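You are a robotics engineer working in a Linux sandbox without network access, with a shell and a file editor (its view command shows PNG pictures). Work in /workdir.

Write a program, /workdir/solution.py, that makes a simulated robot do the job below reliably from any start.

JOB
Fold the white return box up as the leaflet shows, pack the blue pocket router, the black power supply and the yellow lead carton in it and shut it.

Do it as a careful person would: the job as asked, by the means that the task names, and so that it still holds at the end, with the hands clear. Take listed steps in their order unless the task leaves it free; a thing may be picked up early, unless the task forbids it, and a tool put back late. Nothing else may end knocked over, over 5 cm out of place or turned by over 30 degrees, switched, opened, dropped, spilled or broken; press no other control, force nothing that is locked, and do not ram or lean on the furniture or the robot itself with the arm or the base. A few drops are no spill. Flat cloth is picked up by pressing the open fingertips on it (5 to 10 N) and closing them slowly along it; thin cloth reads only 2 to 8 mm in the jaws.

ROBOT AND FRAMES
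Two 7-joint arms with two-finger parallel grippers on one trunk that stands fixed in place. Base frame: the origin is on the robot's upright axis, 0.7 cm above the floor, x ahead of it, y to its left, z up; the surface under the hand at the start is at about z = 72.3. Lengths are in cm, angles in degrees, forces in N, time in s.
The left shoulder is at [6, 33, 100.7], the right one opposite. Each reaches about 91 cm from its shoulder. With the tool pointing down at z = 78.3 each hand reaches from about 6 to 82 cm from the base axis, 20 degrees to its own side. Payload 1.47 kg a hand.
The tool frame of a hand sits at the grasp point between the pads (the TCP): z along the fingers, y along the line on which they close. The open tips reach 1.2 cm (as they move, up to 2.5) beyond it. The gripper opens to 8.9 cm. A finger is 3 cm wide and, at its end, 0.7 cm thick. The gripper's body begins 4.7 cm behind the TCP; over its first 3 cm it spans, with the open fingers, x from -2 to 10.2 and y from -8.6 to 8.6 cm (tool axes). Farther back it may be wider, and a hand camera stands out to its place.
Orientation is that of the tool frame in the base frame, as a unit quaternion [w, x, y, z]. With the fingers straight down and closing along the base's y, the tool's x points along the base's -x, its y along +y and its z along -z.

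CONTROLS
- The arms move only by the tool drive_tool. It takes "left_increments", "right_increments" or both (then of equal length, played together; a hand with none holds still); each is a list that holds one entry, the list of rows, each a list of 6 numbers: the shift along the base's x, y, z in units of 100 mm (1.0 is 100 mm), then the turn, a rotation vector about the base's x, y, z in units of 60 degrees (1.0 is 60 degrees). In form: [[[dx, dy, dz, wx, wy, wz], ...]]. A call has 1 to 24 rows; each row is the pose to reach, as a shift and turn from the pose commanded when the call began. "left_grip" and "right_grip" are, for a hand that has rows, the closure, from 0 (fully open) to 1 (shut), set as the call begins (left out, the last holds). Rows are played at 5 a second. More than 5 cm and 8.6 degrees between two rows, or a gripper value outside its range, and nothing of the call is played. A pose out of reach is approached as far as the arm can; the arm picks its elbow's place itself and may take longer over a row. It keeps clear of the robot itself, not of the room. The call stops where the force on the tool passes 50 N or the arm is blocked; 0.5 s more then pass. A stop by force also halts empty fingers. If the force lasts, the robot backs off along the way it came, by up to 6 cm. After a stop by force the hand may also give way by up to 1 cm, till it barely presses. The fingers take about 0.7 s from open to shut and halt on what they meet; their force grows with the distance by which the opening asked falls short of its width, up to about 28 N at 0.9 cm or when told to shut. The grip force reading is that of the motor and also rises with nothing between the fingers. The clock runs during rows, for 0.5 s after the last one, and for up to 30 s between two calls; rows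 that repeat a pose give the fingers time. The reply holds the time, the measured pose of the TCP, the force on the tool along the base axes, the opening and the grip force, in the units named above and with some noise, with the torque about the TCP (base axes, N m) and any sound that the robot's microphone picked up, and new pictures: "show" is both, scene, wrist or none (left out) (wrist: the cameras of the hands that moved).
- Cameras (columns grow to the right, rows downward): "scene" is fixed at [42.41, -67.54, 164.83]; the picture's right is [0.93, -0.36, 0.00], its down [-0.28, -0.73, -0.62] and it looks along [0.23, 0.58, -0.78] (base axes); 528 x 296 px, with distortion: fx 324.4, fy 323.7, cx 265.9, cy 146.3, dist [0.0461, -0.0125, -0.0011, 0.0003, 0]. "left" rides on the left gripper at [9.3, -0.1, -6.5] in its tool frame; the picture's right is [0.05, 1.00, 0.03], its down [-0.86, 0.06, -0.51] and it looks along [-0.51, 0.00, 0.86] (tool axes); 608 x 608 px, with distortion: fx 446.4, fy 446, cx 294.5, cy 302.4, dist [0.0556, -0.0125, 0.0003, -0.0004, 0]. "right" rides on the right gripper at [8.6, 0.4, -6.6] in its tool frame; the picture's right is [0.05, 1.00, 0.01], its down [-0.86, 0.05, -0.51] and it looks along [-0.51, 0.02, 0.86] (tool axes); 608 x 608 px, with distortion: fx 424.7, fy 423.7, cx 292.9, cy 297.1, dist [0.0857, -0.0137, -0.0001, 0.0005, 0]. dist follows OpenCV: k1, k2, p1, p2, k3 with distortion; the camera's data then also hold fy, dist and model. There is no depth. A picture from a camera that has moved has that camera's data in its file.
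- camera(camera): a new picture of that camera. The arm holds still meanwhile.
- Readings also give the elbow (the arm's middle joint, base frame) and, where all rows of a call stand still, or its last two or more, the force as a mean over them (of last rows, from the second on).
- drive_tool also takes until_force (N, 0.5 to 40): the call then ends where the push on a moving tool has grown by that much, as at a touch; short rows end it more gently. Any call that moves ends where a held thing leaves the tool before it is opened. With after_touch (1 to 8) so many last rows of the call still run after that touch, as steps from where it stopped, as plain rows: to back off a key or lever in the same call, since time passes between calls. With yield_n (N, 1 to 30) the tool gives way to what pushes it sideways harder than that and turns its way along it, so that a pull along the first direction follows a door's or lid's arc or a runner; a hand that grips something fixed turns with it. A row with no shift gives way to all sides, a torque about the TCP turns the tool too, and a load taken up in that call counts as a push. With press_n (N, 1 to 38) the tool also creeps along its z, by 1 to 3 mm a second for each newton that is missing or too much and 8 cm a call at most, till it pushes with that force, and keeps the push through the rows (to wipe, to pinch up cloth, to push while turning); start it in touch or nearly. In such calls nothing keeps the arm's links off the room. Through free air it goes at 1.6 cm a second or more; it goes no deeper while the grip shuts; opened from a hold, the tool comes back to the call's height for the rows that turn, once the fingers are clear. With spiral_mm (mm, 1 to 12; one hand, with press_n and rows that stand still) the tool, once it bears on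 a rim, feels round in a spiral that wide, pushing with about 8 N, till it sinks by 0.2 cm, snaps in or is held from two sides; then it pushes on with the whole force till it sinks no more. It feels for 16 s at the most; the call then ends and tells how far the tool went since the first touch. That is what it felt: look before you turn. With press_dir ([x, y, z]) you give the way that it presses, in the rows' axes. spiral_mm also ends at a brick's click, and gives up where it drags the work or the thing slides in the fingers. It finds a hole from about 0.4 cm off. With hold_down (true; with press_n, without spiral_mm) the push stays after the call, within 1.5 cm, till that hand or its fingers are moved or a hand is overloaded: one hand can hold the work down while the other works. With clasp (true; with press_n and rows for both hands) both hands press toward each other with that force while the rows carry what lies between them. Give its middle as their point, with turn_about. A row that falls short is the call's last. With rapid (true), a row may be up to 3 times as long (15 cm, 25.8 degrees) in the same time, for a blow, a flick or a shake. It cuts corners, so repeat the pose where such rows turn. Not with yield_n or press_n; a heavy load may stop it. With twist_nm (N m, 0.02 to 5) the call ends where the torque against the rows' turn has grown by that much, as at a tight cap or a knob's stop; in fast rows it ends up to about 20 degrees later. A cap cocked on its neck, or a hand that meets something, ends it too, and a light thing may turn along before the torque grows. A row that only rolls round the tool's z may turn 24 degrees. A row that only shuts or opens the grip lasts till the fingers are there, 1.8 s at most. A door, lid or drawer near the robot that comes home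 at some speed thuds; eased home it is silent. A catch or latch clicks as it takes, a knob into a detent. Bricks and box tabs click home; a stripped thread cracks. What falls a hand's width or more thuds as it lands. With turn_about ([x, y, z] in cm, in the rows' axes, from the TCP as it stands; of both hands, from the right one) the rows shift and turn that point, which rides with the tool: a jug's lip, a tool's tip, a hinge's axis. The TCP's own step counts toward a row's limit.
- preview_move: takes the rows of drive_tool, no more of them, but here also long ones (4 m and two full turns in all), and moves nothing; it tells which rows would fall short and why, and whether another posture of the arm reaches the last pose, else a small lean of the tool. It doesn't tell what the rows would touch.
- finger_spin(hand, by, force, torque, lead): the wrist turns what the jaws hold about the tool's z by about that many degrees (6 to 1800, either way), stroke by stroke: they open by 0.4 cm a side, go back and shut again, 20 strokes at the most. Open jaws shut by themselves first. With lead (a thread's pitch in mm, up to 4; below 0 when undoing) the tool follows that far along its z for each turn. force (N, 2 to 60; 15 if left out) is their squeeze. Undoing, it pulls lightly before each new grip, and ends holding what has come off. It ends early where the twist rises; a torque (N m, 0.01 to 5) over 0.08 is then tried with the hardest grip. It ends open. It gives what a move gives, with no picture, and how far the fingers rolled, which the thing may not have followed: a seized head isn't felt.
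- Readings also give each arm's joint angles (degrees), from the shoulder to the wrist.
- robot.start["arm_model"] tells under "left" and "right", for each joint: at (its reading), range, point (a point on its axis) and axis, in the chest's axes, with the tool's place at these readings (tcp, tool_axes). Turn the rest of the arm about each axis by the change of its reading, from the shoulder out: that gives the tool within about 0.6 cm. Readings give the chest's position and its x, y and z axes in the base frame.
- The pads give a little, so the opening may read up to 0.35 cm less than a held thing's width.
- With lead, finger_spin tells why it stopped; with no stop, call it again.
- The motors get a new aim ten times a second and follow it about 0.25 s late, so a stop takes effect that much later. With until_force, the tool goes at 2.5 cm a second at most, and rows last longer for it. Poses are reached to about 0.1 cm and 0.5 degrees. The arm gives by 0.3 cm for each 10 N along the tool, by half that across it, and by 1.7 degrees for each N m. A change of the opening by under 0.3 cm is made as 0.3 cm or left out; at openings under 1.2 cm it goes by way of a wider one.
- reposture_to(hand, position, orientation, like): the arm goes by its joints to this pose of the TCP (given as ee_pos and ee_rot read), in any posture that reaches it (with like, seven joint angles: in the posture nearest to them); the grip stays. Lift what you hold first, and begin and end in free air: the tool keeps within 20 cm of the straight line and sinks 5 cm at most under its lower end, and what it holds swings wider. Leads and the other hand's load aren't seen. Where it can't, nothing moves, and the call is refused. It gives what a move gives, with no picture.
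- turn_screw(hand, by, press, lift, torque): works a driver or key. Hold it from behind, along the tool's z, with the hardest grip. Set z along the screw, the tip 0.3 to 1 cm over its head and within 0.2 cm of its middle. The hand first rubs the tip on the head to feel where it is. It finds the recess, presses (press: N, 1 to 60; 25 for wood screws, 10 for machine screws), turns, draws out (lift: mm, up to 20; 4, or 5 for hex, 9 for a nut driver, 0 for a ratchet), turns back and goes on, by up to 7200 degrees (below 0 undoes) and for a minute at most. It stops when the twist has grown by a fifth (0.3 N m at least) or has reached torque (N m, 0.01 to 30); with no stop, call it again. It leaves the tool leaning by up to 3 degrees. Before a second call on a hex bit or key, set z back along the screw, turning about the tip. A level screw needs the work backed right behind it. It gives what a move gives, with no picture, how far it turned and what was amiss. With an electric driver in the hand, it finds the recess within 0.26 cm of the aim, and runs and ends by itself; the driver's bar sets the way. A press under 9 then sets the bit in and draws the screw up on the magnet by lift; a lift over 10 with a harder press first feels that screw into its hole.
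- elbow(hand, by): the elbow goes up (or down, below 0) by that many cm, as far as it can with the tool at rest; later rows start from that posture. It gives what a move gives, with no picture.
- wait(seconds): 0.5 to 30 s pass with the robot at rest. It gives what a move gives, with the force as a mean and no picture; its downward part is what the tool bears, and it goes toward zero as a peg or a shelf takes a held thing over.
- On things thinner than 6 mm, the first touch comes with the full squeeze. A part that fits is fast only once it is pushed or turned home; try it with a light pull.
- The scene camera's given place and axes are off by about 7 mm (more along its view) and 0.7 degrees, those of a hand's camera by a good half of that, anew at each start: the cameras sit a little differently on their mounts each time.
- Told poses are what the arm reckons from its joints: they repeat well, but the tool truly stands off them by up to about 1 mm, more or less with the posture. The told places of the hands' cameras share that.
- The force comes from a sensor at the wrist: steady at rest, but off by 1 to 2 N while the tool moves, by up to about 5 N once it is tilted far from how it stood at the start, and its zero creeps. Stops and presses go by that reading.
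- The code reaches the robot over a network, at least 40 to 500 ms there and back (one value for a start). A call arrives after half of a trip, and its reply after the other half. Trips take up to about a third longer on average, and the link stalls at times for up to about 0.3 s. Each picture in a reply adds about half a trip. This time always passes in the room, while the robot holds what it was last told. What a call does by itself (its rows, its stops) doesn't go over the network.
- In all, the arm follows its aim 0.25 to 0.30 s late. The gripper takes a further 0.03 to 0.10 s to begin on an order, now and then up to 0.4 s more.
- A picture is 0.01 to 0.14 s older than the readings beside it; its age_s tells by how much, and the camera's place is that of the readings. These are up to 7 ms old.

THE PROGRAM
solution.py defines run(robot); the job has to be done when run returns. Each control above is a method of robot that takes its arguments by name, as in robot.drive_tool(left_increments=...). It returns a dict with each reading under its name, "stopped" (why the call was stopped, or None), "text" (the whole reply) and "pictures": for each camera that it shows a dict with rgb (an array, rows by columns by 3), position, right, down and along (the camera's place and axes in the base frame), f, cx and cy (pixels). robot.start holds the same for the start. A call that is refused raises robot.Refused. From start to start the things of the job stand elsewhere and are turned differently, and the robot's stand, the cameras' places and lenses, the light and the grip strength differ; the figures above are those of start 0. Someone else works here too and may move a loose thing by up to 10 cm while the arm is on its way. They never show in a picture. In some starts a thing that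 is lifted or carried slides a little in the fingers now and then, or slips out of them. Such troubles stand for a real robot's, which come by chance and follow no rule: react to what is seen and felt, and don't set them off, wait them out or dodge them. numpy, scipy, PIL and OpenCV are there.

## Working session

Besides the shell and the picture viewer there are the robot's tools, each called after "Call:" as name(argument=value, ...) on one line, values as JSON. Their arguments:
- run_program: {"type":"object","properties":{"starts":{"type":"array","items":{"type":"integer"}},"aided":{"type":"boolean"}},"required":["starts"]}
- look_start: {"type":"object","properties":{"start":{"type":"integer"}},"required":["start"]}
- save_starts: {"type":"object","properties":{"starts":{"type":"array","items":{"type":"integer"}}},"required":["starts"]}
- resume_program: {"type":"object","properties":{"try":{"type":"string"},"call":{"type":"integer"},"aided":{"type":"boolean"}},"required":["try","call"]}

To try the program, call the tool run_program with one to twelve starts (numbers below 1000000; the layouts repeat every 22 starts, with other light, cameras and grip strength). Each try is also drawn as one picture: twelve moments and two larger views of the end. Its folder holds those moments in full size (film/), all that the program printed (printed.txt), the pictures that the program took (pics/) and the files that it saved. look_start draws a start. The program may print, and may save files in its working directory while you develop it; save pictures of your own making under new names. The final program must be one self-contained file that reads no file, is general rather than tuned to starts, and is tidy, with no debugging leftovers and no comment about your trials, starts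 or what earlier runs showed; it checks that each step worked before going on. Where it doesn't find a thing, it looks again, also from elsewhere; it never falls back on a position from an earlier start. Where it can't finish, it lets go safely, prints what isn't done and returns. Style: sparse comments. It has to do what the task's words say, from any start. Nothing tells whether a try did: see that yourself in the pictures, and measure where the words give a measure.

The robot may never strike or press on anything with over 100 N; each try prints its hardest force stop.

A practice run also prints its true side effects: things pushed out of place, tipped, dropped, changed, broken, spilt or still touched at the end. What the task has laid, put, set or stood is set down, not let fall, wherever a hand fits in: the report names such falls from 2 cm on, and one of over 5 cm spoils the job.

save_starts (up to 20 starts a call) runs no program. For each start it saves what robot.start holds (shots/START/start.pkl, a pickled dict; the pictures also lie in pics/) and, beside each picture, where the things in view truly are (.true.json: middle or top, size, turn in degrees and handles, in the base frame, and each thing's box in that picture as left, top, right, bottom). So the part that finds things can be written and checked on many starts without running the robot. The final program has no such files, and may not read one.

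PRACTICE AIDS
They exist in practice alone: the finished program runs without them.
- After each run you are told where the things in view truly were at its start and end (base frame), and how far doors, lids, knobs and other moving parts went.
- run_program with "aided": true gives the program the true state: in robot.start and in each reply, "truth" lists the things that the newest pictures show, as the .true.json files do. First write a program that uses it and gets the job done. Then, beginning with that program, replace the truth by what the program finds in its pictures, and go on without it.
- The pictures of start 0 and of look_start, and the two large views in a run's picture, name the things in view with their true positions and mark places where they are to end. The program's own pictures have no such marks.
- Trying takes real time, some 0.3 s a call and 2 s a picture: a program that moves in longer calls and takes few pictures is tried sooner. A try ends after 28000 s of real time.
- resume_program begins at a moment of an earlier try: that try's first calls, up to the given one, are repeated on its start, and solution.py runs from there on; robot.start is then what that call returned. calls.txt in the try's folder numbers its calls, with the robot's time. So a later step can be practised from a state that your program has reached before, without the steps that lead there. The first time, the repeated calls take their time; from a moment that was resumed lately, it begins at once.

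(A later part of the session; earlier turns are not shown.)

```bash
cd /workdir && ls && wc -l core.py vision.py job.py pack.py dev.py
```

```text
B
C
L
M
S
am.py
core.py
dev.py
ed.py
exp.py
exp_z.py
fitk.py
job.py
job_049.py
lay.py
lib0.py
lib1.py
mkn.py
off.py
old_notices.pkl
pack.py
pack_049.py
pics
runs
shots
solution.py
start0
tn.py
truth.py
ts.py
tv.py
v
vis0.py
vision.py
vision_049.py
  191 core.py
  414 vision.py
  572 job.py
  282 pack.py
   97 dev.py
 1556 total
```

```bash
cd /workdir && cat core.py && cat B M L C && cat dev.py
```

```text
"""Folds the return box, packs the three things into it and shuts the lid."""
from collections import namedtuple
from contextlib import contextmanager

import cv2
import numpy as np
from scipy.spatial.transform import Rotation

X, Y, Z = np.eye(3)
SIDE = {'left': 1, 'right': -1}
TIP = 2.43
END = np.array([0, 0, TIP])
JOINT_STIFFNESS = np.array([1570, 1200, 732, 740, 639, 788, 1e4]) * 100
MOST_GIVE = 2.8


class Failed(Exception):
    """A step did not work."""


def vec(*a):
    return np.array(a, float)


def norm(a):
    return float(np.linalg.norm(a))


def cs(deg):
    return np.cos(np.radians(deg)), np.sin(np.radians(deg))


def wrap(deg, period=360):
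    return (deg + period / 2) % period - period / 2


def heading(d):
    return float(np.degrees(np.arctan2(d[1], d[0])))


def from_rotvec(w):
    return cv2.Rodrigues(np.array(w, float))[0]


def to_rotvec(R):
    return Rotation.from_matrix(R).as_rotvec()


def rot(axis, deg):
    return from_rotvec(np.radians(deg) * np.asarray(axis))


def down(camera, toward=0, lean=0):
    """Fingers down, the camera at one azimuth and the hand leaning toward another."""
    return rot(rot(Z, toward) @ Y, lean) @ rot(Z, camera) @ np.diag([1., -1, -1])


def split_turn(R):
    """The camera's azimuth and the lean, as a rotation vector."""
    camera = heading((R[0, 0] - R[1, 1], R[1, 0] + R[0, 1]))
    return camera, to_rotvec(R @ down(camera).T)


class Arm:
    def __init__(self, model, chest):
        self.at = np.array(model['at'])
        self.points = np.array(model['point']) + chest
        self.axes = np.array(model['axis'])
        self.tcp = np.array(model['tcp']) + chest
        self.shoulder = self.points[0]

    def chain(self, angles):
        R, t, points, axes = np.eye(3), np.zeros(3), [], []
        for p, a, turn in zip(self.points, self.axes, angles - self.at):
            p, a = R @ p + t, R @ a
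            points.append(p)
            axes.append(a)
            Q = rot(a, turn)
            R, t = Q @ R, Q @ (t - p) + p
        return R @ self.tcp + t, np.array(points), np.array(axes)

    def roll(self, pose):
        """The arm's bearing, and the camera's azimuth within the wrist's range about it."""
        bearing = heading(pose[0] - self.shoulder)
        return bearing, bearing + wrap(split_turn(pose[1])[0] - bearing)

    def spare_reach(self, pose):
        p, z = pose[0] - self.shoulder, pose[1][:, 2]
        out = p - z * (p @ z)
        return 64.9 - norm(p - 24.7 * z - 7.6 * out / norm(out))

    def within_reach(self, pose):
        radial = rot(Z, heading(pose[0] - self.shoulder)) @ X
        return pose[0] - 1.1 * max(.6 - self.spare_reach(pose), 0) * radial, pose[1]


class Hands:
    """Both arms, in the base frame. A pose is the TCP's position and its rotation matrix."""

    def __init__(self, robot):
        self.robot = robot
        self.last = robot.start
        chest = np.array(self.last['chest position'])
        self.arm = {h: Arm(self.last['arm_model'][h], chest) for h in SIDE}
        self.aim = {h: self.pose(h) for h in SIDE}
        self.zero = {h: np.zeros(3) for h in SIDE}
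        self.heard = ''

    def pose(self, h):
        w, x, y, z = self.last[h + '_ee_rot']
        return vec(*self.last[h + '_ee_pos']), Rotation.from_quat([x, y, z, w]).as_matrix()

    def force(self, h):
        return vec(*self.last.get(h + '_mean force', self.last[h + '_contact_force'])) - self.zero[h]

    def tare(self, h):
        self.zero[h] = self.zero[h] + self.force(h)

    def opening(self, h):
        return self.last[h + '_gripper_width']

    def pressing(self, h, pose, force):
        """The aim at which the springy arm stands at this pose and exerts this force."""
        tcp, points, axes = self.arm[h].chain(np.array(self.last[h + '_joint angles']))
        z = pose[1][:, 2]
        give = np.cross(axes, tcp + TIP * z - points) @ force / JOINT_STIFFNESS
        shift = np.cross(axes, tcp - points).T @ give + .021 * force + .011 * z * (z @ force)
        share = MOST_GIVE / max(norm(shift), MOST_GIVE)
        return pose[0] + share * shift, from_rotvec(share * axes.T @ give) @ pose[1]

    def between(self, h, a, b, n):
        az0, az1 = self.arm[h].roll(a)[1], self.arm[h].roll(b)[1]
        lean0, lean1 = split_turn(a[1])[1], split_turn(b[1])[1]
        return [(a[0] + t * (b[0] - a[0]), from_rotvec(lean0 + t * (lean1 - lean0)) @ down(az0 + t * (az1 - az0)))
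                for t in np.arange(1, n + 1) / n]

    def rows_needed(self, h, a, b, step):
        turn = abs(self.arm[h].roll(a)[1] - self.arm[h].roll(b)[1])
        turn += np.degrees(norm(split_turn(a[1])[1] - split_turn(b[1])[1]))
        return int(np.ceil(max(norm(b[0] - a[0]) / step, turn / 8, 1)))

    def move(self, goals, step=4., rest=0, grip=None, **options):
        """Drives each hand through its poses. Tells whether an asked-for touch ended the move."""
        paths = {h: [self.aim[h]] for h in goals}
        for poses in zip(*goals.values()):
            n = max(self.rows_needed(h, paths[h][-1], pose, step) for h, pose in zip(goals, poses))
            for h, pose in zip(goals, poses):
                paths[h] += self.between(h, paths[h][-1], pose, n)
        paths = {h: path[1:] + path[-1:] * rest for h, path in paths.items()}
        total = len(next(iter(paths.values())))
        for rows in np.array_split(np.arange(total), -(-total // 24)):
            call = dict(options)
            for h, path in paths.items():
                p, R = self.aim[h]
                call[h + '_increments'] = [[np.r_[(path[i][0] - p) / 10, np.degrees(to_rotvec(path[i][1] @ R.T)) / 60].tolist()
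                                            for i in rows]]
                if grip is not None:
                    call[h + '_grip'] = float(np.clip(grip, 0, 1))
            self.note(self.robot.drive_tool(**call))
            self.aim.update({h: path[rows[-1]] for h, path in paths.items()})
            trouble = self.last['stopped'] or ('out of reach' in self.last['text'] and 'a pose was out of reach')
            if trouble:
                self.aim = {h: self.pose(h) for h in SIDE}
                if 'until_force' in options and self.last['stopped']:
                    return True
                raise Failed(trouble)
        return False

    def note(self, reply):
        self.last = reply
        self.heard += str(reply.get('heard') or '')

    def wait(self, seconds):
        self.note(self.robot.wait(seconds=seconds))

    def elbow_up(self, h, pose):
        """Goes to a pose in free air in the plain posture with the elbow up."""
        bearing, camera = self.arm[h].roll(pose)
        sign = np.sign(self.arm[h].axes[0][2])
        like = vec(sign * bearing, 10, 0, 90, 0, 80, sign * (bearing - camera))
        x, y, z, w = Rotation.from_matrix(pose[1]).as_quat().tolist()
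        try:
            self.note(self.robot.reposture_to(hand=h, position=pose[0].tolist(), orientation=[w, x, y, z], like=like.tolist()))
            self.aim[h] = self.pose(h)
        except self.robot.Refused:
            self.move({h: [pose]})

    def picture(self, camera):
        return self.robot.camera(camera=camera)['pictures'][camera]


#!/usr/bin/env python3
"./B = final; ./B dev = with tracing; ./B RUNDIRPREFIX N 'code' = resume after the look at call N"
import sys,glob,pickle
a=sys.argv[1:]
s='\n\n'.join(open(f'/workdir/{n}.py').read() for n in ('core','vision','job','pack'))
if a: s+='\n\n'+open('/workdir/dev.py').read()
if len(a)>1:
    d=glob.glob(f'/workdir/runs/{a[0]}*')[0]; L={l['n']:l for l in pickle.load(open(d+'/looks.pkl','rb'))}
    s+=f"\nBLOB={L[int(a[1])]['state']!r}\ndef resumed(job):\n"+''.join('    '+l+'\n' for l in a[2].split('\n'))
compile(s,'s','exec'); open('/workdir/solution.py','w').write(s)
#!/usr/bin/env python3
"short digest of a run's log"
import sys,glob,re
p=sys.argv[1] if len(sys.argv)>1 else sorted(glob.glob('/workdir/runs/*'))[-1].split('/')[-1][:3]
for d in sorted(glob.glob(f'/workdir/runs/{p}'+('' if '_' in p else '*'))):
    out=[]; last=None; lp=None
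    for l in open(d+'/log.txt'):
        l=re.sub(r'\s+',' ',l.strip()).replace("'",'')
        m=re.match(r'(\d+) (\w+) t\d+ q([\d.]+) \((.*?)\)( err\[(.*?)\][-\d.]*)?(.*)',l)
        if m:
            n,tag,q,pos,_,err,rest=m.groups(); P=[float(x) for x in pos.split(',')]; t=''
            if lp is None or max(abs(a-b) for a,b in zip(P,lp))>.6: t+=f' ({pos})'; lp=P
            if float(q)<.66: t+=' q'+q[1:]
            if err and max(abs(float(x)) for x in err.split())>.2: t+=f' err[{err}]'
            for nm,a,b in re.findall(r'([a-z]+[+-]?) (-?\d+)(?:/(-?\d+))?',rest):
                main=(tag,nm[:4]) in (('fold_sides','side'),('fold_ear','fear'),('fold_ear','bear'),('fold_wings','wing')) or nm in('front','top','back','lid','flap','base') and (tag!='hold' or nm=='base')
                off=b and abs(int(a)-int(b))>4 and nm!='back'
                if main or off: t+=f' {nm} {a}'+(f'/{b}' if off else '')
            if t: out.append((f'| {n} {tag}' if tag!=last else f'; {n}')+t); last=tag
        elif re.match(r'\d+ (blue|black|yello) True',l):
            e=re.search(r'err\[(.*?)\] (-?\d+)',l)
            if e and (max(abs(float(x)) for x in e[1].split())>1.15 or abs(int(e[2]))>6): out.append('\n '+l+'\n')
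        elif re.match(r'\d+ (lifted|raised|pressed|tucked|tipped|upright)',l):
            out.append('{'+' '.join(l.split()[:2])+' '+' '.join(' '.join(x) for x in re.findall(r'(front|top|inner|back|lid) (-?\d+)',l))+'}')
        elif 'heard: click' in l: out.append('CLICK'*l.count('click,')+'CLICK')
        else: out.append('\n '+l[:210]+'\n')
    print('##',d.split('/')[-1],re.sub(r'\n\s*\n','\n',' '.join(out)))
#!/bin/bash
# ./L [runprefix] [file]
cd /workdir; p=${1:-$(ls runs | tail -1 | cut -c1-3)}
for d in runs/$p*; do echo "## $d $(tail -1 $d/calls.txt | cut -c1-40)"; cat $d/${2:-log.txt} | sed "s/'//g; s/array//g; s/  */ /g; s/\[ /[/g; s/ \]/]/g; s/\([ [-]\)0\./\1./g"; done
#!/bin/bash
# ./C run from to : lines of calls.log
awk -v a=$2 -v b=$3 '$1>=a && $1<=b' /workdir/runs/$1/calls.log | sed "s/'//g; s/  */ /g; s/\[ /[/g; s/ \]/]/g; s/\([ [-]\)0\./\1./g; s/g-1.00 //" | cut -c1-${4:-130} | head -60
import pickle, sys, traceback, base64, zlib
np.set_printoptions(precision=2,suppress=True,linewidth=200)
_LOG={}; _S=dict(n=0,T={},looks=[],job=None)
def log(*a,f='log.txt'):
    if f not in _LOG: _LOG[f]=open(f,'w')
    print(*a,file=_LOG[f],flush=True)
import builtins
def print(*a,**k):
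    if 'file' in k: return builtins.print(*a,**k)
    log('PRINT',_S['n'],*[str(x)[:150] for x in a]); _S['tr']=_S.get('tr',0)+1
    if _S['tr']>=MAXTR: raise SystemError('enough')
MAXTR=3
def tr(r): return {t['name'].replace('white return box ',''):t for t in r.get('truth',[])}
TN={'front':'front wall','top':'wall top','inner':'inner wall','back':'back wall','lid':'lid','flap':'lid flap'}
def tname(job,n):
    if isinstance(n,str): return TN.get(n)
    return ('right ' if n[1]*SIDE[job.rear]>0 else 'left ')+{'wing':'lid wing'}.get(n[0],n[0])
def short(n): return n if isinstance(n,str) else n[0].replace('front ','f').replace('back ','b')+'+-'[n[1]<0]
class Spy:
    def __init__(s,robot): s.r=robot; s.start=robot.start; s.Refused=robot.Refused
    def __getattr__(s,k):
        def call(**a):
            r=getattr(s.r,k)(**a); _S['n']+=1; job=_S['job']
            if k=='camera': _S['T'].update(tr(r)); return r
            fr=[f for f in traceback.extract_stack() if f.name not in ('call','move','go','go_both','wait','traced')][-1]
            t=f"{_S['n']} {fr.name}:{fr.lineno}"
            if job is not None and job.rear:
                old=job.hands.last; job.hands.last=r
                for h,c in ((job.fore,'F'),(job.rear,'B')):
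                    if h+'_increments' in a:
                        t+=f" {c}{job.at(h)}{np.round(job.felt(h),1)}"
                        if h+'_grip' in a or r[h+'_gripper_width']>.2: t+=f" g{a.get(h+'_grip',-1):.2f} w{r[h+'_gripper_width']} {r[h+'_gripper_force']}"
                job.hands.last=old
            ex={q:str(v)[:100] for q,v in r.items() if v is not None and q!='t' and not q.startswith(('left_','right_','chest','text','truth','pictures','left joints','right joints','stops so far','stopped '))}
            log(t,ex or '',f='calls.log')
            if ex and 'as was asked' not in str(ex): log('  !',t,ex)
            return r
        return call
def state(job):
    return base64.b64encode(zlib.compress(pickle.dumps(dict(n=_S['n'],box=dict(job.box),held=job.held and (job.held[0],tuple(job.held[1])),aim=job.hands.aim,zero=job.hands.zero,
        things=[{k:v for k,v in vars(t).items() if k in('at','yaw','size')} for t in job.things],model=_S['model'],**{k:getattr(job,k) for k in ('mounts','edge','fore','rear','white','room','locked','packed')})))).decode()
def report(job,tag):
    T=_S['T']; b=job.box; t=f"{_S['n']} {tag} t{job.hands.last['t']:.0f} q{getattr(job,'share',0):.2f} ({b['x']:.1f},{b['y']:.1f},{b['yaw']:.1f})"
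    if 'back wall' in T:
        t+=f" err{-b.from_base(np.array(T['back wall']['pivot']))+(0,8.15,.15)}"
        for n in ('front wall',):
            if n in T: t+=f"{-b.from_base(np.array(T[n]['pivot']))[0]:.2f}"
    old=_S.setdefault('old',{}); n0=len(t)
    for n in PANELS:
        tv=T.get(tname(job,n),{}).get('now'); v=(round(b[n]),None if tv is None else round(tv)); o=old.get(n,(0,0))
        if abs(v[0]-o[0])>2 or (v[1] is not None and abs(v[1]-(o[1] or 0))>2): t+=f" {short(n)} {v[0]}"+('' if tv is None else f'/{v[1]}'); old[n]=v
    log(t,f='calls.log')
    if len(t)>n0 or tag!='hold' or job.share<.6: log(t)
def peek(job,tag='',cam=None):
    _S['T']={}; job.hands.picture(cam or job.fore); T=_S['T']; old=_S.setdefault('pk',{}); t=f"{_S['n']} {tag} "+' '.join(f"{job.at(h)[1:]}{np.round(job.felt(h),1)[1:]}" for h in (job.fore,job.rear) if not (job.held and job.held[0]==h))
    for n in PANELS:
        v=T.get(tname(job,n),{}).get('now')
        if v is not None and abs(v-old.get(n,job.box[n]))>1.5: old[n]=v; t+=f" {short(n)} {v:.0f}"
    log(t,f='log.txt' if tag else 'calls.log')
def trace(cls,name,after):
    f=getattr(cls,name)
    def traced(self,*a,**k):
        if name in('look',): _S['T']={}; before=dict(self.box)
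        r=f(self,*a,**k); after(self,r,*a,**k)
        if name=='look':
            _S['looks'].append(dict(n=_S['n'],before=before,args=(a,k),after=dict(self.box),T=_S['T'],state=state(self),poses={h:(self.hands.pose(h),self.hands.opening(h)) for h in SIDE}))
            pickle.dump(_S['looks'],open('looks.pkl','wb'))
        return r
    setattr(cls,name,traced)
def after_notice(job,r,thing,views,around=None,**k):
    t=_S['T'].get(thing.name); s=f"  {_S['n']} {thing.name[:5]} {r}"
    if r: s+=f" {thing.at[:2]} {thing.yaw:.0f} {thing.size}"
    if t and r: s+=f" err{(thing.at-t['centre'])[:2]} {wrap(thing.yaw-t['yaw']-90*(t['size'][1]>t['size'][0]),180):.0f}"
    elif t: s+=f" true {t['centre']}"
    if t:
        for v in views[-2:]: _S.setdefault('N',[]).append(dict(n=v.n,h=v.name,pose=v.pose,opening=v.opening,mount=v.mount.copy(),white=job.white[v.name],edge=job.edge,thing=thing.name[:5].strip(),c=np.array(t['centre'][:2]),yaw=t['yaw']+90*(t['size'][1]>t['size'][0]),close=around is not None))
        pickle.dump(_S['N'],open('notices.pkl','wb'))
    log(s,f='log.txt' if not r or len(views)!=2 else 'calls.log')
trace(Bench,'look',lambda job,r,*a,**k:report(job,[f.name for f in traceback.extract_stack() if f.name not in('traced','<lambda>')][-1]))
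trace(Folder,'survey',lambda job,r:(log('edge',job.edge[0],round(heading(job.edge[1]),1))))
trace(Bench,'view',lambda job,r,h,*a:vars(r).update(n=_S['n'],pose=job.hands.pose(h),opening=job.hands.opening(h)))
trace(Packer,'notice',after_notice)
trace(Packer,'__init__',lambda job,r,robot:_S.update(job=job,model=robot.start['arm_model']))
def restore(robot,blob):
    d=pickle.loads(zlib.decompress(base64.b64decode(blob))); robot.start['arm_model']=d.pop('model'); robot.start.setdefault('chest position',[0,0,100.7])
    robot.start={**robot.start,**robot.r.wait(seconds=.5)}
    job=Packer(robot); _S['n']=d.pop('n')+1; job.box=Box(d.pop('box')); h=d.pop('held'); job.held=h and (h[0],Way(*h[1])); job.hands.aim=d.pop('aim'); job.hands.zero=d.pop('zero')
    for t,v in zip(job.things,d.pop('things')): vars(t).update(v)
    vars(job).update(d)
    if not job.held: job.hands.aim={h:job.hands.pose(h) for h in SIDE}
    return job
_run=run
def run(robot):
    try:
        if 'BLOB' in globals(): resumed(restore(Spy(robot),BLOB))
        else: _run(Spy(robot))
    except Exception: log(traceback.format_exc()[-500:] if "enough" not in traceback.format_exc()[-30:] else "ABORT")
```

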